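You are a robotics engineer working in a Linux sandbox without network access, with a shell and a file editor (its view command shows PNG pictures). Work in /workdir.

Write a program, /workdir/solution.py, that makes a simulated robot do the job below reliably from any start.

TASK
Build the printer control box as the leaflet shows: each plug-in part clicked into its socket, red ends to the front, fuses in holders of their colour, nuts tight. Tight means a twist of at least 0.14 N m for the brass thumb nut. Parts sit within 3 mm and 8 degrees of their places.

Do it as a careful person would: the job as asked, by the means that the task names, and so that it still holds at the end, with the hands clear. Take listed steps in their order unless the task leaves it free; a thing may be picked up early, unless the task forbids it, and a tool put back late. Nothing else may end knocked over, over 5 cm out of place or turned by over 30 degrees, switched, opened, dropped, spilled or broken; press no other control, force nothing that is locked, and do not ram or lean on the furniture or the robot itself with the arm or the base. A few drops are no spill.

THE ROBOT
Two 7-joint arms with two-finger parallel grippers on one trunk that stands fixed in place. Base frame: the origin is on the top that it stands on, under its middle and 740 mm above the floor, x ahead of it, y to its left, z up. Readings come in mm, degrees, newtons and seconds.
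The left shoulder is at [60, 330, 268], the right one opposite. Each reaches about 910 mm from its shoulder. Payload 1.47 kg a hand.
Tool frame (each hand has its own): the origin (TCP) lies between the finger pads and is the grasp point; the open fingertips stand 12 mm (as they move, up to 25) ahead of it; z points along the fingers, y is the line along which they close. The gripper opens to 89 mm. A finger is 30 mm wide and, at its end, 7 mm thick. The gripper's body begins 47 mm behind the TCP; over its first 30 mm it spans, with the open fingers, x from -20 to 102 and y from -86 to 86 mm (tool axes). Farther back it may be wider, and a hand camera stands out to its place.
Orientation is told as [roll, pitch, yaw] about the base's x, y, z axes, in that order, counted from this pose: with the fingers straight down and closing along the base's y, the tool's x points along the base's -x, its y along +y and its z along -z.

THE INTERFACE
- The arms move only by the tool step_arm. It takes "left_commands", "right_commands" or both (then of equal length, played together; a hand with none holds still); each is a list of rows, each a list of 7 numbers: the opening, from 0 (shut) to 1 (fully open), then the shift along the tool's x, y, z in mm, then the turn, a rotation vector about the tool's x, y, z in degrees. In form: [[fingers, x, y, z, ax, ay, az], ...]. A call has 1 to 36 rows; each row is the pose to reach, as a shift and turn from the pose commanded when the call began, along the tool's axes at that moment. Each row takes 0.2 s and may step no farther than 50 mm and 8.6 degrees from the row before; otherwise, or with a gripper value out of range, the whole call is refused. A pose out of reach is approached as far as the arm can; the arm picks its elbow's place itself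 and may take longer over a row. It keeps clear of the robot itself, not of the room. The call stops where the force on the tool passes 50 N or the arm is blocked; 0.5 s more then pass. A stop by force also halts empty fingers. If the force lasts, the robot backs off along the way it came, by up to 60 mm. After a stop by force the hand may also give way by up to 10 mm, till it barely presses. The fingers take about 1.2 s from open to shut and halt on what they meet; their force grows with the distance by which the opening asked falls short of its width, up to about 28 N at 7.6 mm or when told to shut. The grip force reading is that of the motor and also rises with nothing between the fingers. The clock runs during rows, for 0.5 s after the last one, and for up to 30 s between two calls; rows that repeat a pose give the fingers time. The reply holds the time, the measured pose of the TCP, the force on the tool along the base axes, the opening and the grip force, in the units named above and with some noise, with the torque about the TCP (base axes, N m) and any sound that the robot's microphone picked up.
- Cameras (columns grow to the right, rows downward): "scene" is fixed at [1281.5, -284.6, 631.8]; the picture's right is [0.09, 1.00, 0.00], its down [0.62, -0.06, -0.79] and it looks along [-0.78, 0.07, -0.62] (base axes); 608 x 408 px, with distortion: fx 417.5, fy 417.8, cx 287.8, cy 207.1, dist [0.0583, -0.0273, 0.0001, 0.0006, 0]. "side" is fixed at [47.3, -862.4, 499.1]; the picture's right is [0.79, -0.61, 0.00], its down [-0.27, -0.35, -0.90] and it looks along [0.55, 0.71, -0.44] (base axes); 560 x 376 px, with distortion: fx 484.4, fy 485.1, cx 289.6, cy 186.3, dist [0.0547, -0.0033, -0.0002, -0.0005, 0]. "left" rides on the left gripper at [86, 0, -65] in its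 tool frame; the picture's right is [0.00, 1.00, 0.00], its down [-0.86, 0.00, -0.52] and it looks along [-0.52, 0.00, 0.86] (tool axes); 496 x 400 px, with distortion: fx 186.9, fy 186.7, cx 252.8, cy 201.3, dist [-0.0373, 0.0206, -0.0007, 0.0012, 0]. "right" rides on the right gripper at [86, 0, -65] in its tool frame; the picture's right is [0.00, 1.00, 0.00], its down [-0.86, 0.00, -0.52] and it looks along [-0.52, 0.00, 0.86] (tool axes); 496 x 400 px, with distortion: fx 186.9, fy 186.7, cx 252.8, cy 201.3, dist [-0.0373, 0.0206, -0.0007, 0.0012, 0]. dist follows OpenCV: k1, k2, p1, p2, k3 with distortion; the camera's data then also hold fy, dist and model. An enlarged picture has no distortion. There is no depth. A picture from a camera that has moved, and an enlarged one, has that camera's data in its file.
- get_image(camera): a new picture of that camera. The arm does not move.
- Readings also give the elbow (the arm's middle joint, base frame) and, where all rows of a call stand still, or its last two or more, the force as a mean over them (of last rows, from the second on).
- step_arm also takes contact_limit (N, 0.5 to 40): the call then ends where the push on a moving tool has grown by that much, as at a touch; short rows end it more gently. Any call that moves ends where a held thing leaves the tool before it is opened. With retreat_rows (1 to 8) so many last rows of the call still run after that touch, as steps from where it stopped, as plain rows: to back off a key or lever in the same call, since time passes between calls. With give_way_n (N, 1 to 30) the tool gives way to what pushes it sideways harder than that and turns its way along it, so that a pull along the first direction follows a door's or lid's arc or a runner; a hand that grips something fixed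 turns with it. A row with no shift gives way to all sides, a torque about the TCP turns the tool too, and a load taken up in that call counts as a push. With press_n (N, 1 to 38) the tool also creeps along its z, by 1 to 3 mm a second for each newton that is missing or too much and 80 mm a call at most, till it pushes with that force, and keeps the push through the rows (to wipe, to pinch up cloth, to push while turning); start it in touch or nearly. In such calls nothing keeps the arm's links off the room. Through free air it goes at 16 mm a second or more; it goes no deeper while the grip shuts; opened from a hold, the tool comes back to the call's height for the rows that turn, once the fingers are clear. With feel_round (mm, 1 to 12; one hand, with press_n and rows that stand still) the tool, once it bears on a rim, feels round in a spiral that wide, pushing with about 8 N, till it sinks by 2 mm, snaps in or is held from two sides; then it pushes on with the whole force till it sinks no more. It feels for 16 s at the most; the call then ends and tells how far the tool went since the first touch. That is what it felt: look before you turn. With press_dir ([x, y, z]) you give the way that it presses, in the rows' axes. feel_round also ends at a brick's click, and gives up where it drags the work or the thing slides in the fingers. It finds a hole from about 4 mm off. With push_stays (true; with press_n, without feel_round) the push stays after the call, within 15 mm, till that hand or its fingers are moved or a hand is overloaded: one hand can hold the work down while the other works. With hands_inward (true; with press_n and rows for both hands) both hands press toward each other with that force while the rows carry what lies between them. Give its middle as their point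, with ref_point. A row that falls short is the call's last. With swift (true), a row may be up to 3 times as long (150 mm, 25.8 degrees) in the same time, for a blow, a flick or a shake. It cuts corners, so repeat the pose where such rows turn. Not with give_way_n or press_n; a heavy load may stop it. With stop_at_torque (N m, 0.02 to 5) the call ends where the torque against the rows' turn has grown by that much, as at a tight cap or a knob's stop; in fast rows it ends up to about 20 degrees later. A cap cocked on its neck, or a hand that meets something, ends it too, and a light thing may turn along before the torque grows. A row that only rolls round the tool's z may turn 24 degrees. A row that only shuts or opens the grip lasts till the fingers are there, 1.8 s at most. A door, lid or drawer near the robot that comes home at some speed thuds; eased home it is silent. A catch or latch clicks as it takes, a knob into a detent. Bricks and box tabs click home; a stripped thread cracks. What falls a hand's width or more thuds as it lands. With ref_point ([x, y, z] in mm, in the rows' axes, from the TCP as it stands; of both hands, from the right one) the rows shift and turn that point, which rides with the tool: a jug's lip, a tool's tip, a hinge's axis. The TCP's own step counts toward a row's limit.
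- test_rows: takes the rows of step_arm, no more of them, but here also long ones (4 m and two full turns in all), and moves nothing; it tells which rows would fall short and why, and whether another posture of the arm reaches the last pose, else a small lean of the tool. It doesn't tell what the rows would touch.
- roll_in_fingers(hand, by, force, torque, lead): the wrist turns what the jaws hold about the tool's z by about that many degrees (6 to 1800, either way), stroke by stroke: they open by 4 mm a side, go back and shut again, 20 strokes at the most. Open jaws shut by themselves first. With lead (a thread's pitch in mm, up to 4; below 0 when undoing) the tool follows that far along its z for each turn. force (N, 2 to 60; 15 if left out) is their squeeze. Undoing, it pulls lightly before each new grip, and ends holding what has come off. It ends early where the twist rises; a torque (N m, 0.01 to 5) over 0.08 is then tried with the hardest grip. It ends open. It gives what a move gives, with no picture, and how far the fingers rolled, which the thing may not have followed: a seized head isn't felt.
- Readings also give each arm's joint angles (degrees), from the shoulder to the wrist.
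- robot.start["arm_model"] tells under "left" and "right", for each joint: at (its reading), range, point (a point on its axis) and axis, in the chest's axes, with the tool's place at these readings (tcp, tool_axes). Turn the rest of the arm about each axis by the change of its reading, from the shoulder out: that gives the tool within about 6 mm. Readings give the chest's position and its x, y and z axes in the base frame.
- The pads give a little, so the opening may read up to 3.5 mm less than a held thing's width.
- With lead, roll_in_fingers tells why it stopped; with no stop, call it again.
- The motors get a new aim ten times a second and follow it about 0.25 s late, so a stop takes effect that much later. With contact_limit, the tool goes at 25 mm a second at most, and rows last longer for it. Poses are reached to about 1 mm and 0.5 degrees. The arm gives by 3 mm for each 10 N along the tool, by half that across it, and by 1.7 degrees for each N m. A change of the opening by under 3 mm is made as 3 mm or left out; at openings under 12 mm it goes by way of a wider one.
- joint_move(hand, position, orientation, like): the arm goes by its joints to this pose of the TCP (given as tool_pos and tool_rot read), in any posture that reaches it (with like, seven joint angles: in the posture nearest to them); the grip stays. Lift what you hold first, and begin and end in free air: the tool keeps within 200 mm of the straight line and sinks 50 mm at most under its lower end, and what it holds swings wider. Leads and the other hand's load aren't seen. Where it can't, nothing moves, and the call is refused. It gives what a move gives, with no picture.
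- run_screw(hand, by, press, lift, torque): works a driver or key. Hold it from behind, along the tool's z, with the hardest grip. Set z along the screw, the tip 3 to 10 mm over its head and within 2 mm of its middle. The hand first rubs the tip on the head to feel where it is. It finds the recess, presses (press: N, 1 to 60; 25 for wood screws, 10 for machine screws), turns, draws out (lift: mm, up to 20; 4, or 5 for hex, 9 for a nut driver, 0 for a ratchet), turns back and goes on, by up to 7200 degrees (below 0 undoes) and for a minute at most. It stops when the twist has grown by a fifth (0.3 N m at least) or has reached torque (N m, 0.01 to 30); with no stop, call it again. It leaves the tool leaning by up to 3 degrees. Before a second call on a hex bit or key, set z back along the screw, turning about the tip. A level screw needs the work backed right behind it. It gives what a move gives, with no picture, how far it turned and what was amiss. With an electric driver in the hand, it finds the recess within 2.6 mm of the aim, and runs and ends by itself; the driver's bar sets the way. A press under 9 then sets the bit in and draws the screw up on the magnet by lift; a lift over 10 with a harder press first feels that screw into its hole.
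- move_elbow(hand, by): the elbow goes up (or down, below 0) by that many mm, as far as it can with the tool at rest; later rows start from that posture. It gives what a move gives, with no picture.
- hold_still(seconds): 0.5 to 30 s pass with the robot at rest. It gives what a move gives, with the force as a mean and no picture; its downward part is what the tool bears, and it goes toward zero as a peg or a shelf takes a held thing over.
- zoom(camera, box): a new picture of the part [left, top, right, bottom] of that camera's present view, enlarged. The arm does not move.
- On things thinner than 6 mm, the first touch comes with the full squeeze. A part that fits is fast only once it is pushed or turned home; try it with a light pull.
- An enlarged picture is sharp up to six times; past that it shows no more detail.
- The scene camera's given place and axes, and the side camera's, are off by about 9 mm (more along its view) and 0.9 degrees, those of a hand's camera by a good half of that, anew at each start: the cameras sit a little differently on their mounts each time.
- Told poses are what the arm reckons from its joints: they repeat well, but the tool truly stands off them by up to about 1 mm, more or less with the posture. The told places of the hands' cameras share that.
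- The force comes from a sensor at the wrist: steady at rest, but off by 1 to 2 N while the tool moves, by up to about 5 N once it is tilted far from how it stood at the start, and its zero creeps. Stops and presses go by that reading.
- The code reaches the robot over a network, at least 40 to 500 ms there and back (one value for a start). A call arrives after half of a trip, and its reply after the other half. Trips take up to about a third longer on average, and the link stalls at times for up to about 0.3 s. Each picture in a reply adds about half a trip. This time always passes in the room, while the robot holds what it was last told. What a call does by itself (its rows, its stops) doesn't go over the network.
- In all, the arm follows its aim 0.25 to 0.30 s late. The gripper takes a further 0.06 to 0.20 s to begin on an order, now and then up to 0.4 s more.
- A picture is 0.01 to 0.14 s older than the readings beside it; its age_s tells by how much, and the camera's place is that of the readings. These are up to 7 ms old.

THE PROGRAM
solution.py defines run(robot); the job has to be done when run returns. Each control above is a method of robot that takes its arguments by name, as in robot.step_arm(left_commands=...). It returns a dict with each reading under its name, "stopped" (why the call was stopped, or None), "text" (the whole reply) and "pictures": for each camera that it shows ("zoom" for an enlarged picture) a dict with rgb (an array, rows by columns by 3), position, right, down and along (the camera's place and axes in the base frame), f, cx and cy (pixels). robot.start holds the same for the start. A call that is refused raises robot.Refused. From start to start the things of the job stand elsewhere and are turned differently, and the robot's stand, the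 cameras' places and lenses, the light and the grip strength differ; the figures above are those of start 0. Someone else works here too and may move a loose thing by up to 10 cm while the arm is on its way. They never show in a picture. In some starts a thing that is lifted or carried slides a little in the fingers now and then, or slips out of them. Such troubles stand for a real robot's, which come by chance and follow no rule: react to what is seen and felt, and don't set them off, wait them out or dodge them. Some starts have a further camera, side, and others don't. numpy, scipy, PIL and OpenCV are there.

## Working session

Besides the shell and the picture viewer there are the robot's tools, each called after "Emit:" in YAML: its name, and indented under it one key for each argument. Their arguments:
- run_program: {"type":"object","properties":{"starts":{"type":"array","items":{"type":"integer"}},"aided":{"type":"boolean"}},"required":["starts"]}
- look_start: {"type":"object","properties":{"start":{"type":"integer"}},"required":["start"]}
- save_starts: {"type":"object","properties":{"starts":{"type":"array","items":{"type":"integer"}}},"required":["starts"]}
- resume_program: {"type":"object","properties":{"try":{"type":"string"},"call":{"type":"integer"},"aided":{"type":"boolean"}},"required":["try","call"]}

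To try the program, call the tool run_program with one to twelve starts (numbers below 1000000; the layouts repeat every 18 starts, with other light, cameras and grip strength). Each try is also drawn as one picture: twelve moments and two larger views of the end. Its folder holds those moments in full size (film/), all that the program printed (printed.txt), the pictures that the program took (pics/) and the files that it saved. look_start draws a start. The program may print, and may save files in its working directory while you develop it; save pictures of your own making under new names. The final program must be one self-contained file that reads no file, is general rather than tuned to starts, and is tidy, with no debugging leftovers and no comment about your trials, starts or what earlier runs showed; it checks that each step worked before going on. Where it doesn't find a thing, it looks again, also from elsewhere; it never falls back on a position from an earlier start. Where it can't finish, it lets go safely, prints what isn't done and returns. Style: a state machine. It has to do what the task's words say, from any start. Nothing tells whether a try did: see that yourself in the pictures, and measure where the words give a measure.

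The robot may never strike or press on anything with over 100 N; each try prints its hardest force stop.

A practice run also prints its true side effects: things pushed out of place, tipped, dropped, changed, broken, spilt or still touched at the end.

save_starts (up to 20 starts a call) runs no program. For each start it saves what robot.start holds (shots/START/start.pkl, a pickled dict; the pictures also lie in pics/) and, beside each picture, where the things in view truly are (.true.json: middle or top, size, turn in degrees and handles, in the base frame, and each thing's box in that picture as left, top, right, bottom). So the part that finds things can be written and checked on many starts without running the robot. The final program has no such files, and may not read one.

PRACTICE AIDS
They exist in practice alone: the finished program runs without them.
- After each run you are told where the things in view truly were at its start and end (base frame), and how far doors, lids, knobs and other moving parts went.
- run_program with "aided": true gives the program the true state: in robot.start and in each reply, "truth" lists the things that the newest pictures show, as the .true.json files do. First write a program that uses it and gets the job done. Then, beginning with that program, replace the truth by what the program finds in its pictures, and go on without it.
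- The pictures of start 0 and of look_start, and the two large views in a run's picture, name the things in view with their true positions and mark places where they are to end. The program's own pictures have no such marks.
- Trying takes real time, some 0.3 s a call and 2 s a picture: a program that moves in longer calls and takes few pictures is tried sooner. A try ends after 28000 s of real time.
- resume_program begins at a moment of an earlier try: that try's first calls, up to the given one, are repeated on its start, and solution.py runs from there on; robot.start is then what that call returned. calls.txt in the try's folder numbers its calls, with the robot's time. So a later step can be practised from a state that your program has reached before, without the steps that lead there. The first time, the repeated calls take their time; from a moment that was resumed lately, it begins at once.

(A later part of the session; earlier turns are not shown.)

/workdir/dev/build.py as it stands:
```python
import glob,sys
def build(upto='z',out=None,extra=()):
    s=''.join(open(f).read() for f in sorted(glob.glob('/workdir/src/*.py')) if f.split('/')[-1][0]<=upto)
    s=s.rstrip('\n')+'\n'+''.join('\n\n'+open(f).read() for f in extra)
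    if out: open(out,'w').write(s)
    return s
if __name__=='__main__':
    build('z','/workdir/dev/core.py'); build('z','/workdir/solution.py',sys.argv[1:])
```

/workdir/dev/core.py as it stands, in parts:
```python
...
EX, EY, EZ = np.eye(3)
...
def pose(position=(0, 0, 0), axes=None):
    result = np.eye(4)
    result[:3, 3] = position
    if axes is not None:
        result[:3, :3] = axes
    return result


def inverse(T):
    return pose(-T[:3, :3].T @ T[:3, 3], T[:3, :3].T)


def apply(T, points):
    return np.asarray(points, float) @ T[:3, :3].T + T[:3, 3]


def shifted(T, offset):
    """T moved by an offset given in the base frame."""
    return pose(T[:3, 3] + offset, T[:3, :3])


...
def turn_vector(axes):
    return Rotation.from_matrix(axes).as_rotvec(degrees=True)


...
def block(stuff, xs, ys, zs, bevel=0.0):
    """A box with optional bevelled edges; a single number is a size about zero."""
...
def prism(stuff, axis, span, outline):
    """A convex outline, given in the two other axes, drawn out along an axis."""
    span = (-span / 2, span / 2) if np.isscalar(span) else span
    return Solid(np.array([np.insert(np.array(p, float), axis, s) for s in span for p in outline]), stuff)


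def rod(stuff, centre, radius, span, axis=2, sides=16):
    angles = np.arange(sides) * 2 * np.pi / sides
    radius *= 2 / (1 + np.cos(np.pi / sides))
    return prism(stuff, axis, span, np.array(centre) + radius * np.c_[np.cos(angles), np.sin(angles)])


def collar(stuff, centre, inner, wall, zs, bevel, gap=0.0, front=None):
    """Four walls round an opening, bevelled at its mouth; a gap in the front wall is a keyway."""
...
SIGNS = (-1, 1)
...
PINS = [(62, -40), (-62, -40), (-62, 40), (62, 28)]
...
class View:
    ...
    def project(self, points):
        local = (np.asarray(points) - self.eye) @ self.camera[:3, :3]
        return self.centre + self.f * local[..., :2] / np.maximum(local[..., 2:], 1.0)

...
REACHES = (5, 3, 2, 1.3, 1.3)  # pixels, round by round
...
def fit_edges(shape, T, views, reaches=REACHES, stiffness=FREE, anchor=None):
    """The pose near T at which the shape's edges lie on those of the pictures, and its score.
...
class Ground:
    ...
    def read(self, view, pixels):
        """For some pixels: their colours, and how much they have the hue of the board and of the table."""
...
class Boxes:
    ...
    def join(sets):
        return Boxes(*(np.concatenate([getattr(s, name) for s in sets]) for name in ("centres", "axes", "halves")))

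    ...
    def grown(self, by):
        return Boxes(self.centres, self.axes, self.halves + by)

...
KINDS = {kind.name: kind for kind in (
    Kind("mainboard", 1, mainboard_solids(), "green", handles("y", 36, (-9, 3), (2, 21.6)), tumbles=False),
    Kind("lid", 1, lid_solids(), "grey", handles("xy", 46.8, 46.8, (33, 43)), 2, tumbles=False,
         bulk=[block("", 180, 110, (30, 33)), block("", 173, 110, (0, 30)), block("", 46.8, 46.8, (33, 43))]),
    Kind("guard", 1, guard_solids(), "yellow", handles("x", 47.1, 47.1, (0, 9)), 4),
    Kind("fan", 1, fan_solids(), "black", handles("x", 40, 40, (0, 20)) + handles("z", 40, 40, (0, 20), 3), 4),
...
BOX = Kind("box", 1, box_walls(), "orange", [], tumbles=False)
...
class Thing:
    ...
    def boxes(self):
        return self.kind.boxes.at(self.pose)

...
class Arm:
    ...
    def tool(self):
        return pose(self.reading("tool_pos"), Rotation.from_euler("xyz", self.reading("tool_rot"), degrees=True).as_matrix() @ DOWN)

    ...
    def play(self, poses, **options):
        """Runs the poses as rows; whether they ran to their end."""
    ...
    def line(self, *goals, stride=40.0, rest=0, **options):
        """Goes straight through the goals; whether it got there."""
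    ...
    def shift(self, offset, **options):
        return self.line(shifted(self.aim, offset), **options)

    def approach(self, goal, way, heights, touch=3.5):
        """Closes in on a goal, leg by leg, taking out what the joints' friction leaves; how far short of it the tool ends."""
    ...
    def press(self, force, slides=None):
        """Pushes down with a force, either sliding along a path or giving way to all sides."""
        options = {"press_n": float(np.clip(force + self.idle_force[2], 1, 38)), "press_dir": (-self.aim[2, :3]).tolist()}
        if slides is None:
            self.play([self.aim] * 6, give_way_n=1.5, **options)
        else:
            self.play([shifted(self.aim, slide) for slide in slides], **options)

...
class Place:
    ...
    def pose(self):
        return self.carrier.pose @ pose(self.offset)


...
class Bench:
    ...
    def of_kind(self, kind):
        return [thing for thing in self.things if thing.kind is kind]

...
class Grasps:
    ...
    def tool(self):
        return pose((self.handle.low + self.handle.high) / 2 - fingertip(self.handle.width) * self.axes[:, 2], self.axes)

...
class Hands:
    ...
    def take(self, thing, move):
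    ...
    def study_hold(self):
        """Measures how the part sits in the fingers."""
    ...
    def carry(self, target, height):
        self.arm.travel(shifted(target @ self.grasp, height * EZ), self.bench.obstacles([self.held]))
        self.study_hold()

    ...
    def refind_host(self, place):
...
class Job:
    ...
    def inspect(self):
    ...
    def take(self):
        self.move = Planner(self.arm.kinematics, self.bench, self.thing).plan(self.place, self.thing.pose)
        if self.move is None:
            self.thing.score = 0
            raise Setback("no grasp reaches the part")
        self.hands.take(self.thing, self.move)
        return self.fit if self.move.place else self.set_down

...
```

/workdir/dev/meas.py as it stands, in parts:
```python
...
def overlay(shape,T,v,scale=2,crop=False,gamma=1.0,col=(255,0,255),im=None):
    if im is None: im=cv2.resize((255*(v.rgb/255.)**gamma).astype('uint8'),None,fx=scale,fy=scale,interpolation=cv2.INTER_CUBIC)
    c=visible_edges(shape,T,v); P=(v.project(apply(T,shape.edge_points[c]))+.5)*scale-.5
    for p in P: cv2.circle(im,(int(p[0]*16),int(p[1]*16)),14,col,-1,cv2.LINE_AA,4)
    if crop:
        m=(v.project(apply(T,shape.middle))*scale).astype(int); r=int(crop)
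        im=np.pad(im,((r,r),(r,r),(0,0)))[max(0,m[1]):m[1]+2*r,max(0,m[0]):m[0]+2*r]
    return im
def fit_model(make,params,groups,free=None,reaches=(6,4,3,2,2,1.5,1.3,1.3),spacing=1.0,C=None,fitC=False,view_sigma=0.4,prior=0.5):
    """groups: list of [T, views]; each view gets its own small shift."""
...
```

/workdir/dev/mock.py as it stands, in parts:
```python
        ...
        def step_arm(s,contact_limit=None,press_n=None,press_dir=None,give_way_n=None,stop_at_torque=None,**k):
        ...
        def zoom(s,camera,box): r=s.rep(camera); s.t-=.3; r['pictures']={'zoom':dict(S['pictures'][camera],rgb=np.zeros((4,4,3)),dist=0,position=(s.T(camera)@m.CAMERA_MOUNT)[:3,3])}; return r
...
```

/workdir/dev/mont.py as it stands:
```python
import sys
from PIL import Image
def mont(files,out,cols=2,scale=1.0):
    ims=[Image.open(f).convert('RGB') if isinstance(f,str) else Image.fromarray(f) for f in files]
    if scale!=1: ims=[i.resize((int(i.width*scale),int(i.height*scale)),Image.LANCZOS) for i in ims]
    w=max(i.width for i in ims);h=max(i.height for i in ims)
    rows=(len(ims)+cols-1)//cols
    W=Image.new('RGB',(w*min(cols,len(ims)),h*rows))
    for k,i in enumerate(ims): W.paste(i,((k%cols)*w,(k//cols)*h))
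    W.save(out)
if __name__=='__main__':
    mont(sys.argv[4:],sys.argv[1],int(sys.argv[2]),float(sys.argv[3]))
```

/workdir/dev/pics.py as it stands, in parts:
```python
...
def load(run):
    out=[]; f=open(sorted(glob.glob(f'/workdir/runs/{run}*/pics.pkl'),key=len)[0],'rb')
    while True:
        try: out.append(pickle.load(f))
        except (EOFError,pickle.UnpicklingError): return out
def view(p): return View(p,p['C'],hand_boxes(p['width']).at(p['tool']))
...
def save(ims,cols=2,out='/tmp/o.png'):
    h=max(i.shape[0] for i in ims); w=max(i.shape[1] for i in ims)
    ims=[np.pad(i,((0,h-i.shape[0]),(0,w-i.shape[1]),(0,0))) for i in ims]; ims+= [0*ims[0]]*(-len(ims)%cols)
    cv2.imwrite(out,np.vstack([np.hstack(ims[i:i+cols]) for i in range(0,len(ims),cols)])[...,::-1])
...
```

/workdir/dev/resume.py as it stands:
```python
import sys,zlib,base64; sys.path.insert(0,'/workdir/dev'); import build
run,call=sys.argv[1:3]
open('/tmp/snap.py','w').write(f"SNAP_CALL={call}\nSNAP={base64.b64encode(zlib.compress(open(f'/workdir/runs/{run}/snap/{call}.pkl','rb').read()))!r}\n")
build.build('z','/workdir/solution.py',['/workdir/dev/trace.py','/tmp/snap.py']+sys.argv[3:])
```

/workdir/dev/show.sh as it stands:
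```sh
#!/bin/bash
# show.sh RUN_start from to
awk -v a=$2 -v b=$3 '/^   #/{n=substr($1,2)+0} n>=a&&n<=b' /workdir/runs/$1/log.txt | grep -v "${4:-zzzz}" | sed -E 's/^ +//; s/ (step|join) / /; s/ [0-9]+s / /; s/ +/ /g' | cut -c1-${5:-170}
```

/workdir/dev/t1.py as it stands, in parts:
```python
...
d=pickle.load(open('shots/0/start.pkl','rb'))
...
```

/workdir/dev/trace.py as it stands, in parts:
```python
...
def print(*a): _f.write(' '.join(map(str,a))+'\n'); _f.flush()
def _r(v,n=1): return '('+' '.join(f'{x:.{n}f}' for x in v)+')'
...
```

View /tmp/o.png

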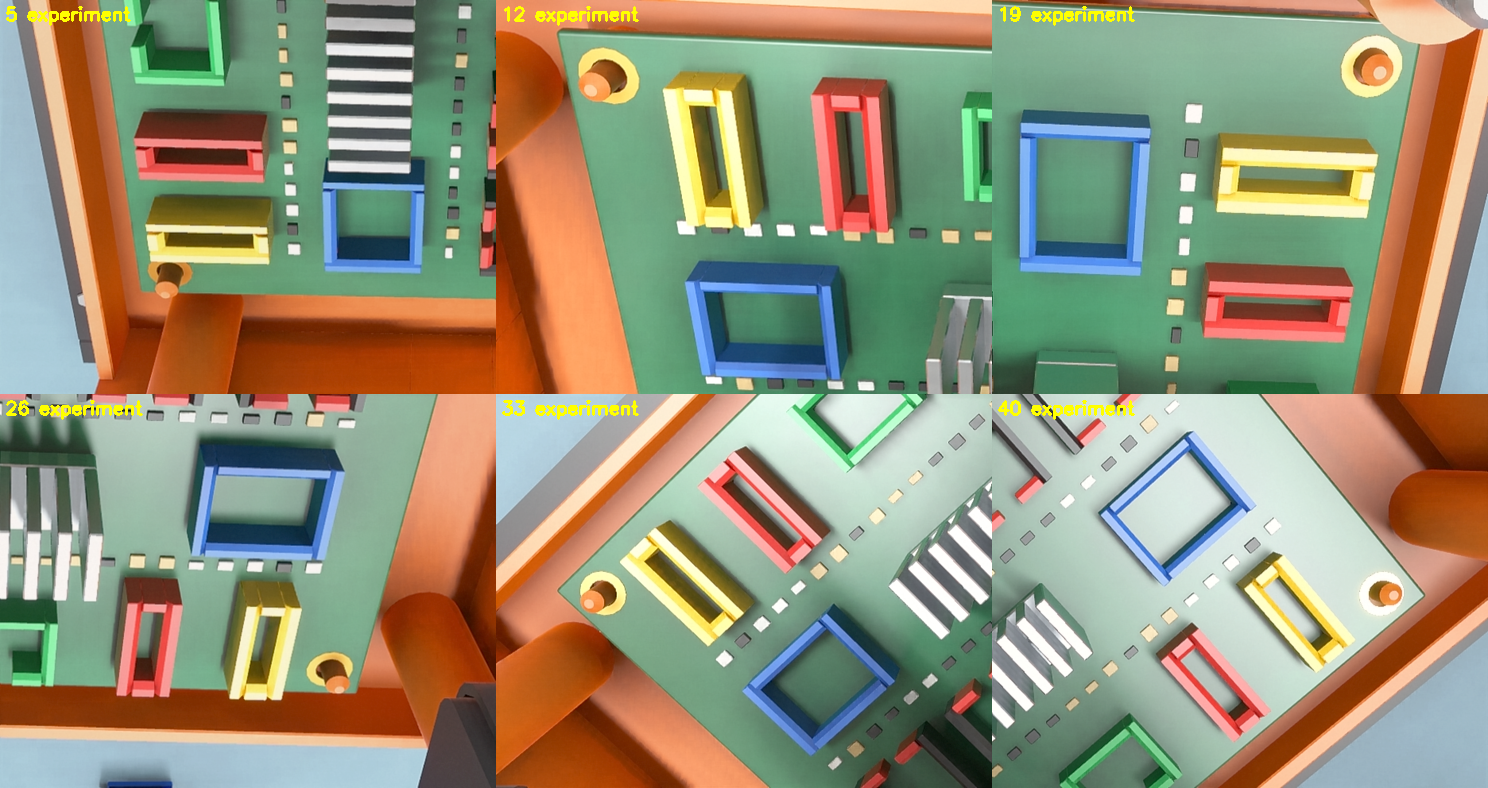

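```bash
cd /workdir/dev && cat > m5.py <<'EOF'
from pics import *
P=load('018_start0')
def col(stuff,centre,inner,wall,zs,bw,bd,gap=0.,front=None):
    (x,y),(a,b),(z0,z1)=centre,np.array(inner)/2,zs
    def profile(at,half,sign): return [(at+sign*(half+d),z) for d,z in [(0,z0),(wall,z0),(wall,z1),(bw,z1),(0,z1-bd*np.sign(z1-z0))]]
    w=[prism(stuff,1,(y-b-wall,y+b+wall),profile(x,a,s)) for s in SIGNS]+[prism(stuff,0,(x-a,x+a),profile(y,b,1))]
    return w+[prism(front or stuff,0,sp,profile(y,b,-1)) for sp in ([(x-a,x-gap/2),(x+gap/2,x+a)] if gap else [(x-a,x+a)])]
def make(**p):
    g=type('o',(),p); z=(1.6,1.6+g.h)
    s=[block('green',136,92,(0,1.6)),block('metal',g.hw,(g.hy0,g.hy1),(1.6,g.hb))]
    s+=[block('metal',(x-g.ft/2,x+g.ft/2),(g.hy0,g.hy1),(g.hb,g.ht)) for x in np.linspace(-g.fx,g.fx,9)]
    s+=col('blue',(g.rx,g.ry),(g.ra,g.rb),g.wall,z,g.bw,g.bd)+col('purple',(g.wx,g.wy),(g.wa,g.wb),g.wall,z,g.bw,g.bd,g.gap)
    for k in range(-2,3): s+=col('black',(g.dx+k*g.dp,g.dy),(g.da,g.db),g.wall,z,g.bw,g.bd,g.gap,'red')
    for k in range(-1,2): s+=col('green',(g.tx+k*g.tp,g.ty),(g.ta,g.tb),g.wall,z,g.bw,g.bd,g.gap)
    for c,x in(('yellow',g.yx),('red',g.ux)): s+=col(c,(x,g.uy),(g.ua,g.ub),g.uw,(1.6,1.6+g.uh),g.ubw,g.ubd)
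    for at in PINS: s+=[rod('brass',at,g.pr,(1,1.64),sides=24)]
    return s
p=dict(h=6,hw=36,hy0=-9,hy1=3,hb=5,ft=2,ht=21.6,fx=17,rx=44,ry=-3,ra=16.6,rb=12.6,wall=2,bw=1.4,bd=1.4,wx=-46,wy=-3,wa=18.6,wb=11.6,gap=4,dx=0,dp=23,dy=27,da=13.6,db=18.6,tx=-19,tp=24,ty=-33,ta=13.6,tb=9.6,yx=48,ux=29,uy=-31,ua=3.2,ub=15.2,uw=2.5,uh=6.5,ubw=1.4,ubd=1.4,pr=4)
T=[t for n,t,m in P[0]['things'] if n=='mainboard'][0]
groups=[]
for k in range(6):
    vs=[view(q) for q in P[7*k+1:7*k+7]]
    for v in vs: v.screens=Boxes.join([v.hand.grown(1),BOX.boxes.at(P[0]['K']).grown(1)])
    T1,s=fit_edges(KINDS['mainboard'].shape,T,vs,(9,6)+REACHES)
    groups.append([T1,vs,np.array([.3,.3,.3,30,30,30])])
import meas; meas.FREE=np.array([.3,.3,.3,30,30,30])
p,C,S=fit_model(make,p,groups,C=P[0]['C'],view_sigma=.1,reaches=(3,3,2,2,1.5,1.3,1.3,1.1,1.1),spacing=1.5)
for g in groups: d=inverse(P[0]['K'])@g[0]; print(d[:3,3],turn_vector(d[:3,:3]))
save([overlay(S,groups[k][0],groups[k][1][i],2)[100:700,100:850] for k,i in((1,4),(2,1))],2)
EOF
OMP_NUM_THREADS=1 python3 m5.py
```

```text
Traceback (most recent call last):
  File "/workdir/dev/m5.py", line 27, in <module>
    p,C,S=fit_model(make,p,groups,C=P[0]['C'],view_sigma=.1,reaches=(3,3,2,2,1.5,1.3,1.3,1.1,1.1),spacing=1.5)
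          ~~~~~~~~~^^^^^^^^^^^^^^^^^^^^^^^^^^^^^^^^^^^^^^^^^^^^^^^^^^^^^^^^^^^^^^^^^^^^^^^^^^^^^^^^^^^^^^^^^^^
  File "/workdir/dev/meas.py", line 47, in fit_model
    s=robust_step(np.vstack(R),np.concatenate(G),np.concatenate(W),reach,st,pull)
  File "/workdir/dev/core.py", line 560, in robust_step
    step = np.linalg.solve((rows.T * weights) @ rows + stiffness, (rows.T * weights) @ gaps + np.sum(stiffness * pull, 1))
                                                                                              ~~~~~~^^^^^^^^^^^^^^^^^^^^^
numpy.exceptions.AxisError: axis 1 is out of bounds for array of dimension 1
```

View /tmp/o.png

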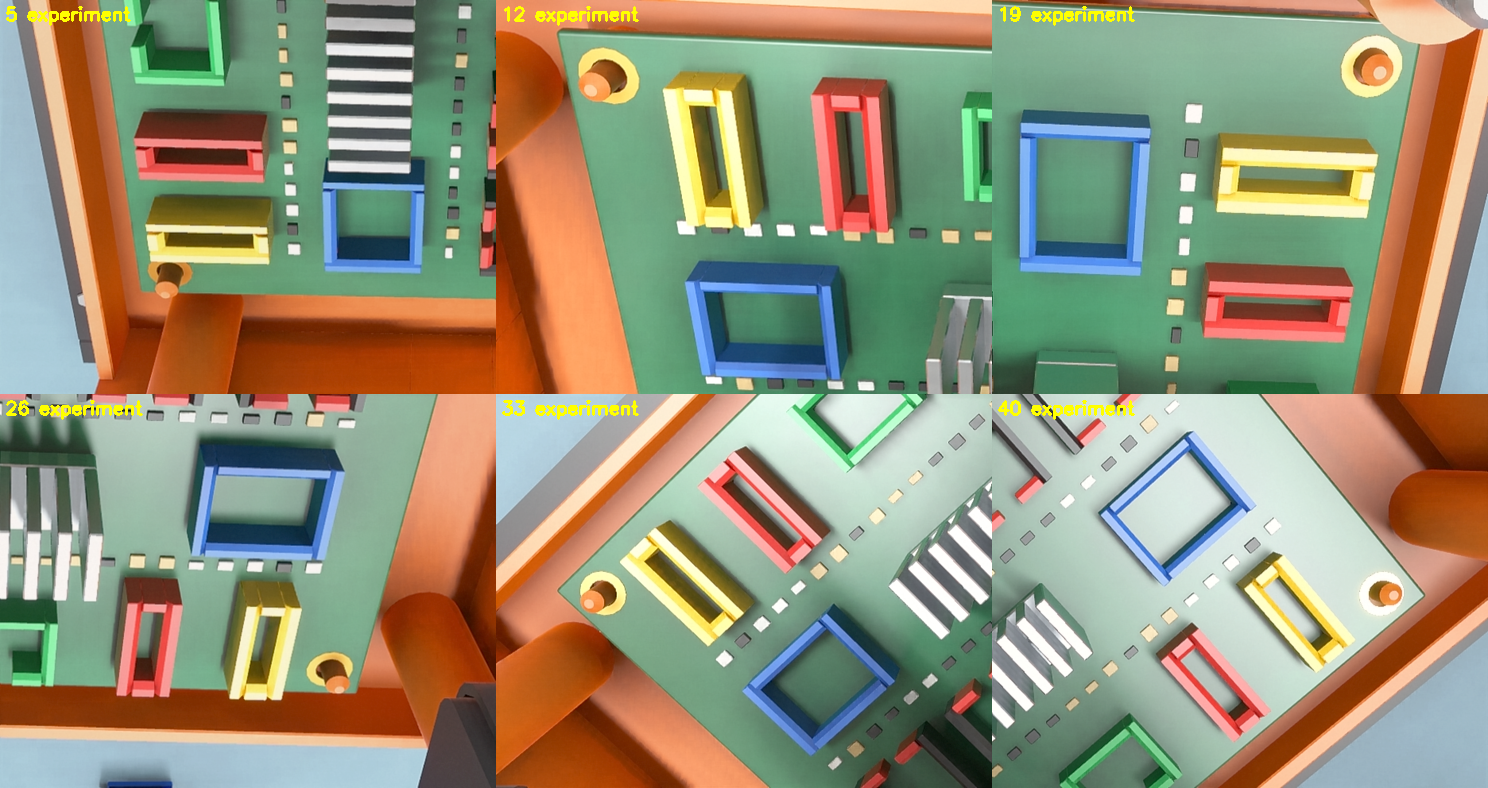

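```bash
cd /workdir/dev && sed -i 's/reach,st,pull)/reach,np.diag(st),pull)/; s/^def fit_model(\(.*\)):$/def fit_model(\1,FREE=np.array([.3,.3,.3,30,30,30])):/' meas.py && sed -i '/^import meas/d' m5.py && OMP_NUM_THREADS=1 python3 m5.py
```

```text
score [0.61, 0.63, 0.7, 0.66, 0.72, 0.7, 0.66, 0.66, 0.68, 0.65, 0.7, 0.68, 0.68, 0.65, 0.73, 0.65, 0.73, 0.71, 0.71, 0.69, 0.74, 0.72, 0.73, 0.71, 0.68, 0.65, 0.68, 0.64, 0.68, 0.67, 0.69, 0.7, 0.69, 0.7, 0.7, 0.71]
h=6.00, hw=36.01, hy0=-8.95, hy1=2.94, hb=5.08, ft=2.01, ht=21.43, fx=17.07, rx=44.18, ry=-3.00, ra=16.70, rb=12.67, wall=2.07, bw=0.80, bd=0.85, wx=-46.20, wy=-3.00, wa=18.71, wb=11.69, gap=4.06, dx=-0.01, dp=23.10, dy=27.13, da=13.70, db=18.69, tx=-19.08, tp=24.10, ty=-33.13, ta=13.69, tb=9.66, yx=48.19, ux=29.12, uy=-31.12, ua=3.62, ub=15.12, uw=2.61, uh=6.51, ubw=1.01, ubd=1.04, pr=3.91
[-0.04  0.04  9.98] [-0.02 -0.01  0.03]
[-0.86  0.5  10.11] [-0.08 -0.06  0.04]
[-1.33 -0.21 10.07] [ 0.04 -0.05  0.04]
[-0.57 -0.75 10.29] [ 0.08 -0.04  0.04]
[-0.4   0.17 10.07] [-0.08  0.06  0.02]
[-0.9  -0.63 10.01] [ 0.04 -0.15  0.03]
```

```bash
cd /workdir && cat > dev/e2.py <<'EOF'
def experiment(job):
    arm,b,H=job.arm,job.bench,job.hands
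    job.place=place=[p for p in b.places if p.name=='yellow fuse'][0]; job.thing=b.of_kind(place.kind)[0]
    job.inspect(); job.take(); m=job.move
    seat=inverse(place.pose)@m.target
    H.carry(m.target,20); H.refind_host(place)
    goal=place.pose@seat@H.grasp; R=b.kit[:3,:3]
    def go(tag,off,**k):
        T=shifted(goal,R@off); arm.line(T,**k); print('E',tag,_r(off),_r((arm.tool[:3,3]-T[:3,3])@R,2))
    for z in (19,18,17,16,15,12): go('z',(0,0,z))
    go('rest',(0,0,12),rest=8)
    for x in (.4,.8,1.2,1.6,1.2,.8,.4,0): go('x',(x,0,12))
    for x in (.4,.8,1.2,1.6,1.2,.8,.4,0): go('y',(0,x,12))
    for z in (11,10,9): go('zc',(0,0,z),contact_limit=3)
    for off in ((0,0),(2,0),(0,2),(-2,-2),(3,-1)):
        g=shifted(goal,R@(*off,0)); h=arm.approach(g,EZ,(12,8.5,3,1.5))
        print('T',off,f'{h:.1f}',_r((arm.tool[:3,3]-goal[:3,3])@R))
        if h>3:
            t=arm.readings['time_s']; arm.play([arm.aim]*3,press_n=8,press_dir=(-arm.aim[2,:3]).tolist(),feel_round=4)
            print('T  feel',f"{arm.readings['time_s']-t:.0f}s",_r((arm.tool[:3,3]-goal[:3,3])@R),_r(arm.force))
        arm.press(3); print('T  relax',_r((arm.tool[:3,3]-goal[:3,3])@R),_r(arm.force))
        arm.shift(8*EZ,stride=1); arm.line(shifted(goal,20*EZ)); H.study_hold(); H.refind_host(place); goal=place.pose@seat@H.grasp
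EOF
python3 dev/resume.py 017_start1 154 /workdir/dev/e2.py
```

```text
(no output)
```

Emit:
resume_program:
  try: "017_start1"
  call: 154
  aided: true

```text
start 1: the program ran to its end; ended at 428 s after 88 calls; force stops 0; side effects: cb fuse yellow is still touched; picture: runs/019_start1/film.png
truly, at the start (base frame, mm): green mainboard middle [346.0, -116.0, 31.0], turned -9.0 degrees; cable grommet middle [500.0, -79.0, 23.0], turned 46.0 degrees; cable grommet middle [478.0, -157.0, 23.0], turned -45.0 degrees; control box lid middle [790.0, -185.0, 33.0], turned -9.0 degrees; stepper driver middle [206.0, -291.0, 19.0], turned 141.0 degrees; stepper driver middle [176.0, -181.0, 19.0], turned -94.0 degrees; stepper driver middle [129.0, -215.0, 7.0], turned 81.0 degrees; stepper driver middle [346.0, -217.0, 23.0], turned -9.0 degrees; stepper driver middle [408.0, -234.0, 19.0], turned -31.0 degrees; terminal block middle [204.0, -96.0, 18.0], turned -16.0 degrees; terminal block middle [414.0, -340.0, 18.0], turned -105.0 degrees; terminal block middle [339.0, -316.0, 18.0], turned 163.0 degrees; red fuse middle [577.0, -340.0, 15.0], turned 42.0 degrees; yellow fuse middle [705.0, -344.0, 22.0], turned -9.0 degrees; wifi module middle [856.0, -474.0, 9.0], turned 56.0 degrees; blue relay middle [808.0, -411.0, 19.0], turned -71.0 degrees
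truly, at the end (base frame, mm): green mainboard middle [529.0, -251.0, 43.0], turned -9.0 degrees; cable grommet middle [500.0, -79.0, 23.0], turned 46.0 degrees; cable grommet middle [478.0, -157.0, 23.0], turned -45.0 degrees; control box lid middle [790.0, -185.0, 33.0], turned -9.0 degrees; stepper driver middle [206.0, -290.0, 19.0], turned 141.0 degrees; stepper driver middle [176.0, -182.0, 19.0], turned -93.0 degrees; stepper driver middle [129.0, -215.0, 7.0], turned 81.0 degrees; stepper driver middle [346.0, -217.0, 23.0], turned -9.0 degrees; stepper driver middle [409.0, -234.0, 19.0], turned -31.0 degrees; terminal block middle [204.0, -96.0, 18.0], turned -16.0 degrees; terminal block middle [482.0, -277.0, 38.0], turned -9.0 degrees; terminal block middle [339.0, -316.0, 18.0], turned 163.0 degrees; red fuse middle [577.0, -340.0, 15.0], turned 42.0 degrees; yellow fuse middle [574.0, -290.0, 56.0], turned -9.0 degrees; wifi module middle [856.0, -474.0, 9.0], turned 56.0 degrees; blue relay middle [808.0, -411.0, 19.0], turned -71.0 degrees
```

```bash
cd /workdir && grep -v "^   " runs/019_start1/log.txt | cut -c1-110; grep " f4" runs/019_start1/log.txt | cut -c1-400
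```

```text
  inspect 0.86 (184.7 -66.0 0.7) t0 y-0 err(-0.1 0.9 1.4) tt0
  plan w19 open29 0/0 c2.2 -> yellow fuse
  refind 0.85 d(-0.3 0.2 0.0)(-0.0 -0.1 0.0) (184.5 -65.8 0.7) t0 y-0 err(-0.4 1.1 1.4) tt0
  study_hold 0.59 d(tool)(-0.2 0.0 -0.0)(0.0 0.7 -0.0) w18.8 err(-0.6 0.2 0.8) tt0
  study_hold 0.58 d(tool)(0.1 -0.1 0.0)(-0.0 -0.1 -0.0) w18.8 err(-0.9 0.7 0.5) tt0
  refind_host 0.61 d(-0.8 -0.9 0.1)(-0.0 0.0 -0.1) (-1.4 -1.2 10.5) t0 y0 err(-0.7 0.3 0.9) tt0
E z (0.0 0.0 19.0) (0.08 0.24 0.61)
E z (0.0 0.0 18.0) (-0.06 0.53 0.51)
E z (0.0 0.0 17.0) (0.03 0.54 0.41)
E z (0.0 0.0 16.0) (-0.15 0.41 0.21)
E z (0.0 0.0 15.0) (-0.26 0.50 0.21)
E z (0.0 0.0 12.0) (0.12 0.65 -0.19)
E rest (0.0 0.0 12.0) (0.22 0.67 0.11)
E x (0.4 0.0 12.0) (-0.18 0.67 0.21)
E x (0.8 0.0 12.0) (-0.18 -0.69 0.01)
E x (1.2 0.0 12.0) (0.21 0.14 -0.19)
E x (1.6 0.0 12.0) (-0.28 0.02 -0.09)
E x (1.2 0.0 12.0) (0.22 0.04 -0.09)
E x (0.8 0.0 12.0) (0.62 0.04 -0.09)
E x (0.4 0.0 12.0) (0.22 -0.69 0.11)
E x (0.0 0.0 12.0) (0.12 0.65 -0.29)
E y (0.0 0.4 12.0) (0.13 0.16 -0.19)
E y (0.0 0.8 12.0) (0.13 -0.24 -0.19)
E y (0.0 1.2 12.0) (-0.48 0.07 -0.09)
E y (0.0 1.6 12.0) (-0.46 -0.43 0.01)
E y (0.0 1.2 12.0) (-0.46 -0.03 -0.09)
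E y (0.0 0.8 12.0) (-0.04 -0.47 -0.09)
E y (0.0 0.4 12.0) (-0.05 0.03 -0.09)
E y (0.0 0.0 12.0) (-0.05 0.43 -0.09)
E zc (0.0 0.0 11.0) (0.03 0.54 -0.29)
E zc (0.0 0.0 10.0) (0.13 0.56 0.91)
E zc (0.0 0.0 9.0) (0.06 0.34 0.61)
T (0, 0) 6.0 (0.2 -0.3 6.0)
T  feel 17s (-1.5 1.3 2.8) (1.2 -3.9 8.5)
T  relax (-1.4 1.2 2.8) (0.8 -0.8 2.8)
  study_hold 0.44 d(tool)(-0.5 -0.3 0.0)(-0.0 2.5 -0.0) w18.8 err(-1.5 0.5 0.1) tt2
  refind_host 0.12 d(0.0 0.0 0.0)(0.0 0.0 0.0) (-1.4 -1.2 10.5) t0 y0 err(0.5 -0.5 -7.1) tt7
T (2, 0) 3.4 (1.1 0.4 3.4)
T  feel 18s (2.3 1.1 1.7) (-0.4 -3.5 12.5)
T  relax (2.2 1.0 1.7) (1.9 -1.3 3.3)
  study_hold 0.19 d(tool)(0.1 -0.1 -0.0)(-0.0 -0.4 -0.0) w18.8 err(0.2 0.8 -1.0) tt12
  refind_host 0.13 d(0.0 0.0 0.0)(0.0 0.0 0.0) (-1.4 -1.2 10.5) t0 y0 err(1.5 -0.4 -9.1) tt6
T (0, 2) 10.7 (1.5 1.0 10.7)
T  feel 18s (2.4 2.9 1.4) (-5.4 -12.4 9.4)
T  relax (1.6 2.0 1.3) (-0.7 -2.0 4.4)
  study_hold 0.29 d(tool)(-0.2 0.2 0.0)(0.0 2.4 -0.0) w18.8 err(-0.3 0.9 -1.8) tt11
  refind_host 0.12 d(0.0 0.0 0.0)(0.0 0.0 0.0) (-1.4 -1.2 10.5) t0 y0 err(1.6 -1.3 -8.1) tt8
T (-2, -2) 14.4 (0.5 0.1 14.4)
T  feel 5s (2.2 0.9 1.7) (1.0 0.0 0.5)
T  relax (2.3 0.9 1.7) (-0.7 -0.3 2.5)
  study_hold 0.34 d(tool)(0.5 0.1 0.0)(-0.0 1.7 0.0) w18.8 err(-0.1 0.1 -1.5) tt14
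  refind_host 0.11 d(0.0 0.0 0.0)(0.0 0.0 0.0) (-1.4 -1.2 10.5) t0 y0 err(1.5 -0.4 -8.1) tt8
T (3, -1) 3.9 (3.0 -1.2 3.9)
T  feel 17s (4.0 2.0 0.9) (-6.0 2.1 10.3)
T  relax (2.7 0.9 0.8) (-0.5 0.7 3.0)
  study_hold 0.29 d(tool)(-0.5 -0.0 0.0)(-0.0 1.4 0.0) w18.8 err(-0.7 1.2 -2.2) tt14
  refind_host 0.11 d(0.0 0.0 0.0)(0.0 0.0 0.0) (-1.4 -1.2 10.5) t0 y0 err(1.5 -0.4 -9.1) tt9
END 427.1 cpu 1.891033011
   #204 319s _run_code/experiment step p8 f4 (45.4 -30.8 52.8) F(1.2 -3.9 8.5) w18.8 the right tool went since the first touch: [-2.2, 1.8, -2.7]
   #213 349s _run_code/experiment step p8 f4 (51.0 -31.4 51.6) F(-0.4 -3.5 12.5) w19.2 the right tool went since the first touch: [0.7, 0.7, -1.7]
   #220 376s _run_code/experiment step p8 f4 (50.8 -29.6 51.3) F(-5.4 -12.4 9.4) w18.8 the right tool went since the first touch: [0.6, 2.2, -1.2]
   #227 390s _run_code/experiment step p8 f4 (51.9 -31.5 51.5) F(1.0 0.0 0.5) w18.8 the right tool went since the first touch: [1.3, 1.1, -6.4] | stopped in row 3 (right hand): it sank and bears again, or is held from two sides; the commanded pose is now the measured one
   #237 421s _run_code/experiment step p8 f4 (54.2 -30.3 50.7) F(-6.0 2.1 10.3) w18.8 the right tool went since the first touch: [1.2, 3.0, -3.1]
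```

```bash
cd /workdir && dev/show.sh 019_start1 200 208 pic 100; cat > dev/e1.py <<'EOF'
def run(robot):
    S=dict(robot.start); import pickle
    f=open('log.txt','w')
    def st(tag,rows,**k):
        r=robot.step_arm(right_commands=rows,**k); print(tag,r['right_tool_pos'],r['right_contact_force'],r['right_grip_width'],[l for l in r['text'].split('\n') if 'heard' in l],file=f,flush=True)
    robot.zoom(camera='right',box=[203,140,303,220])
    for F in (3,5,7,9,12,15,18,22,25):
        st(F,[[0,0,0,0,0,0,0]]*6,press_n=F,give_way_n=1.5)
    robot.zoom(camera='right',box=[203,140,303,220])
EOF
cp dev/e1.py solution.py; sed -n 203,204p runs/019_start1/calls.txt
```

```text
#200 experiment/go c3 (47.0 -31.8 59.6) F(0.1 0.0 -0.2) w18.8 
E zc (0.0 0.0 9.0) (0.06 0.34 0.61)
#201 experiment/approach c3.5 (47.1 -31.8 61.9) F(0.0 -0.2 -0.3) w18.8 
#202 experiment/approach c3.5 (46.8 -31.6 59.1) F(0.1 -0.1 -0.1) w18.8 
#203 experiment/approach c3.5 (47.1 -32.4 56.0) F(0.3 0.1 0.7) w18.8 TOUCH6
T (0, 0) 6.0 (0.2 -0.3 6.0)
#204 _run_code/experiment p8 f4 (45.4 -30.8 52.8) F(1.2 -3.9 8.5) w18.8 the right tool went since th
T feel (-1.5 1.3 2.8) (1.2 -3.9 8.5)
#205 experiment/press g1.5 p2.8 (45.5 -30.9 52.8) F(0.8 -0.8 2.8) w18.8 
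T relax (-1.4 1.2 2.8) (0.8 -0.8 2.8)
#206 _run_code/experiment (44.9 -31.0 57.9) F(3.6 -0.9 -1.3) w18.8 
#207 _run_code/experiment (44.7 -32.1 67.2) F(0.4 -0.1 -0.7) w18.8 
study_hold 0.44 d(tool)(-0.5 -0.3 0.0)(-0.0 2.5 -0.0) w18.8 err(-1.5 0.5 0.1) tt2
refind_host 0.12 d(0.0 0.0 0.0)(0.0 0.0 0.0) (-1.4 -1.2 10.5) t0 y0 err(0.5 -0.5 -7.1) tt7
203 302.0 s step_arm
204 319.4 s step_arm
```

Emit:
resume_program:
  try: "019_start1"
  call: 203

```text
start 1: the program ran to its end; ended at 321 s after 11 calls; force stops 0; side effects: cb fuse yellow is still touched; picture: runs/020_start1/film.png
truly, at the start (base frame, mm): green mainboard middle [346.0, -116.0, 31.0], turned -9.0 degrees; cable grommet middle [500.0, -79.0, 23.0], turned 46.0 degrees; cable grommet middle [478.0, -157.0, 23.0], turned -45.0 degrees; control box lid middle [790.0, -185.0, 33.0], turned -9.0 degrees; stepper driver middle [206.0, -291.0, 19.0], turned 141.0 degrees; stepper driver middle [176.0, -181.0, 19.0], turned -94.0 degrees; stepper driver middle [129.0, -215.0, 7.0], turned 81.0 degrees; stepper driver middle [346.0, -217.0, 23.0], turned -9.0 degrees; stepper driver middle [408.0, -234.0, 19.0], turned -31.0 degrees; terminal block middle [204.0, -96.0, 18.0], turned -16.0 degrees; terminal block middle [414.0, -340.0, 18.0], turned -105.0 degrees; terminal block middle [339.0, -316.0, 18.0], turned 163.0 degrees; red fuse middle [577.0, -340.0, 15.0], turned 42.0 degrees; yellow fuse middle [705.0, -344.0, 22.0], turned -9.0 degrees; wifi module middle [856.0, -474.0, 9.0], turned 56.0 degrees; blue relay middle [808.0, -411.0, 19.0], turned -71.0 degrees
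truly, at the end (base frame, mm): green mainboard middle [532.0, -252.0, 33.0], turned -9.0 degrees; cable grommet middle [500.0, -79.0, 23.0], turned 46.0 degrees; cable grommet middle [478.0, -157.0, 23.0], turned -45.0 degrees; control box lid middle [790.0, -185.0, 33.0], turned -9.0 degrees; stepper driver middle [206.0, -291.0, 19.0], turned 141.0 degrees; stepper driver middle [176.0, -181.0, 19.0], turned -94.0 degrees; stepper driver middle [129.0, -215.0, 7.0], turned 81.0 degrees; stepper driver middle [346.0, -217.0, 23.0], turned -9.0 degrees; stepper driver middle [408.0, -234.0, 19.0], turned -31.0 degrees; terminal block middle [204.0, -96.0, 18.0], turned -16.0 degrees; terminal block middle [484.0, -278.0, 34.0], turned -8.0 degrees; terminal block middle [339.0, -316.0, 18.0], turned 163.0 degrees; red fuse middle [577.0, -340.0, 15.0], turned 39.0 degrees; yellow fuse middle [575.0, -290.0, 34.0], turned -8.0 degrees; wifi module middle [856.0, -474.0, 9.0], turned 56.0 degrees; blue relay middle [808.0, -411.0, 19.0], turned -71.0 degrees
```

```bash
cd /workdir && cat runs/020_start1/log.txt; ls runs/020_start1/pics
```

```text
3 [574.0, -289.7, 68.5] [-0.7, -0.1, 2.5] 18.8 []
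5 [574.1, -289.7, 68.1] [-0.8, 0.3, 5.2] 18.8 []
7 [574.1, -289.6, 67.9] [-1.6, 0.2, 6.6] 18.8 []
9 [574.1, -289.6, 67.5] [-1.5, -0.6, 9.6] 18.8 []
12 [574.1, -289.6, 66.5] [-0.9, -0.2, 10.6] 18.8 []
15 [574.1, -289.4, 65.9] [-1.9, -0.1, 15.4] 18.8 []
18 [574.1, -289.4, 65.4] [-1.4, 0.3, 17.8] 18.8 []
22 [574.3, -289.6, 62.1] [-2.3, -0.6, 22.8] 18.8 ['heard: snap']
25 [574.5, -289.6, 61.0] [0.6, 0.4, 22.7] 18.8 []
238_zoom.json
238_zoom.png
249_zoom.json
249_zoom.png
```

```bash
cd /workdir/dev
OMP_NUM_THREADS=1 python3 - <<'EOF'
from pics import *
P=load('018_start0')
ims=[]
for k in (42,43,45,48):
    p=P[k]; v=view(p); n,T,_=[t for t in p['things'] if t[2]][0]
    m=v.project(apply(T,KINDS[n].shape.middle)).astype(int); r=125 if n!='guard' else 200
    im=np.pad(v.rgb,((r,r),(r,r),(0,0)))[m[1]:m[1]+2*r,m[0]:m[0]+2*r]; ims.append(cv2.resize(im,(360,360),interpolation=cv2.INTER_CUBIC))
save(ims,4)
EOF
```

```text
(no output)
```

View /tmp/o.png

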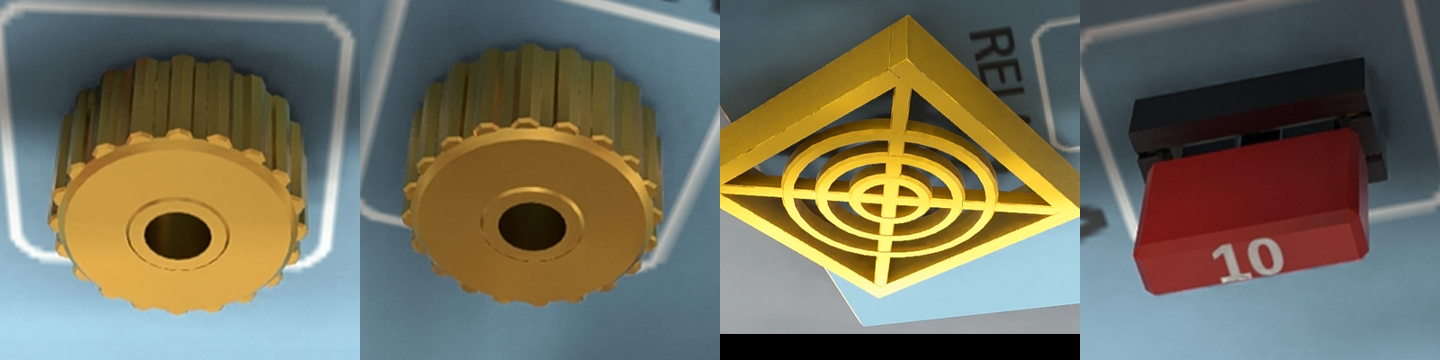

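```bash
cd /workdir/dev && grep -h -B2 "nut.*did not shut" ../runs/017*/log.txt | grep take/set_op | sed 's/.* w/w/' | tr '\n' ' '; cat > m6.py <<'EOF'
from pics import *
P=load('018_start0')
def grp(a,b):
    vs=[view(p) for p in P[a:b]]; n,T,_=[t for t in P[a]['things'] if t[2]][0]
    return [[fit_edges(KINDS[n].shape,T,vs,(20,12,8)+REACHES)[0],vs]]
def nut(r,h,hole): return [rod('brass',(0,0),r,(0,h),sides=24),rod('black',(0,0),hole,(-.05,h+.05))]
g=grp(42,45); p,C,S=fit_model(nut,dict(r=10.8,h=12,hole=2.8),g,C=P[0]['C'],view_sigma=.3); print(apply(inverse(P[0]['K']),g[0][0][:3,3]))
ims=[overlay(S,g[0][0],g[0][1][0],2,crop=200)]
def ring(stuff,r0,r1,zs,n=16):
    a=np.arange(n+1)*2*np.pi/n; w=np.c_[np.cos(a),np.sin(a)]*1.01
    return [prism(stuff,2,zs,[r*w[k+i] for r in (r0,r1) for i in (0,1)]) for k in range(n)]
def guard(i,wall,h,bw,z0,z1,r1,r2,r3,rw,rz):
    bars=[prism("yellow",2,(z0,z1),[(s*x,y) for x,y in((-21,-21+bw),(-21+bw,-21),(21,21-bw),(21-bw,21))]) for s in SIGNS]
    return collar('yellow',(0,0),(i,i),wall,(h,0),.8)+bars+[s for r in(r1,r2,r3) for s in ring('yellow',r-rw,r+rw,(z0,rz))]
g=grp(45,48); Q=load('017_start9'); v=view(Q[81]); v.C=Q[81]['C']; g.append([[t for t in Q[81]['things'] if t[2]][0][1],[v],np.array([300,300,300,30,30,30])])
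p,C,S=fit_model(guard,dict(i=40.5,wall=3.3,h=9,bw=1.1,z0=7.4,z1=8.95,r1=6,r2=11.5,r3=17,rw=.9,rz=9),g,C=P[0]['C'],view_sigma=.3)
ims+=[overlay(S,g[0][0],g[0][1][1],1.3,crop=200)]; save(ims,2)
EOF
OMP_NUM_THREADS=1 python3 m6.py
```

```text
w21.6  w21.6  w21.6  w21.1  w21.8  w21.1  w21.9  w21.9  w21.9  w21.3  w21.6  w21.6  score [0.28, 0.31, 0.29]
r=10.39, h=11.12, hole=2.70
[ 95.45 119.75   0.29]
score [0.65, 0.64, 0.66, 0.63]
i=40.57, wall=3.20, h=8.84, bw=1.74, z0=8.53, z1=8.52, r1=6.11, r2=11.63, r3=17.13, rw=0.97, rz=8.57
```

```bash
cd /workdir/dev && cat > m7.py <<'EOF'
exec(open('m6.py').read().split('def nut')[0])
def nut(r,h,hole,r2): return [rod('brass',(0,0),r,(0,h-.5),sides=24),rod('black',(0,0),hole,(-.05,h+.05)),rod('yellow',(0,0),r2,(1,h+.02))]
ims=[]
g=grp(42,45); K=P[0]['K']; g[0][0]=K@pose(apply(inverse(K),g[0][0][:3,3])*(1,1,0)); g[0].append(np.array([.3,.3,1e6,1e9,1e9,30]))
p,C,S=fit_model(nut,dict(r=10.6,h=12,hole=2.8,r2=4.2),g,C=P[0]['C'],view_sigma=.3,reaches=(9,6,6,4,4,3,3)); print(apply(inverse(P[0]['K']),g[0][0][:3,3]))
ims=[overlay(S,g[0][0],v,2,crop=200) for v in g[0][1][:2]]
exec('def ring'+open('m6.py').read().split('def ring')[1].split('g=grp')[0])
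g=grp(45,48)
p,C,S=fit_model(guard,dict(i=40.6,wall=3.2,h=9,bw=1.4,z0=7,z1=8.95,r1=6,r2=11.5,r3=17,rw=.9,rz=9),g,free=['bw','z0','rw'],C=P[0]['C'],view_sigma=.3,reaches=(3,2,2,1.5,1.3))
ims+=[overlay(S,g[0][0],g[0][1][1],2,crop=200)]; save(ims,3)
EOF
OMP_NUM_THREADS=1 python3 m7.py
```

```text
score [0.41, 0.41, 0.39]
r=10.25, h=11.55, hole=2.81, r2=2.81
[ 95.58 119.5    0.  ]
score [0.56, 0.56, 0.57]
bw=1.61, z0=6.22, rw=0.95
```

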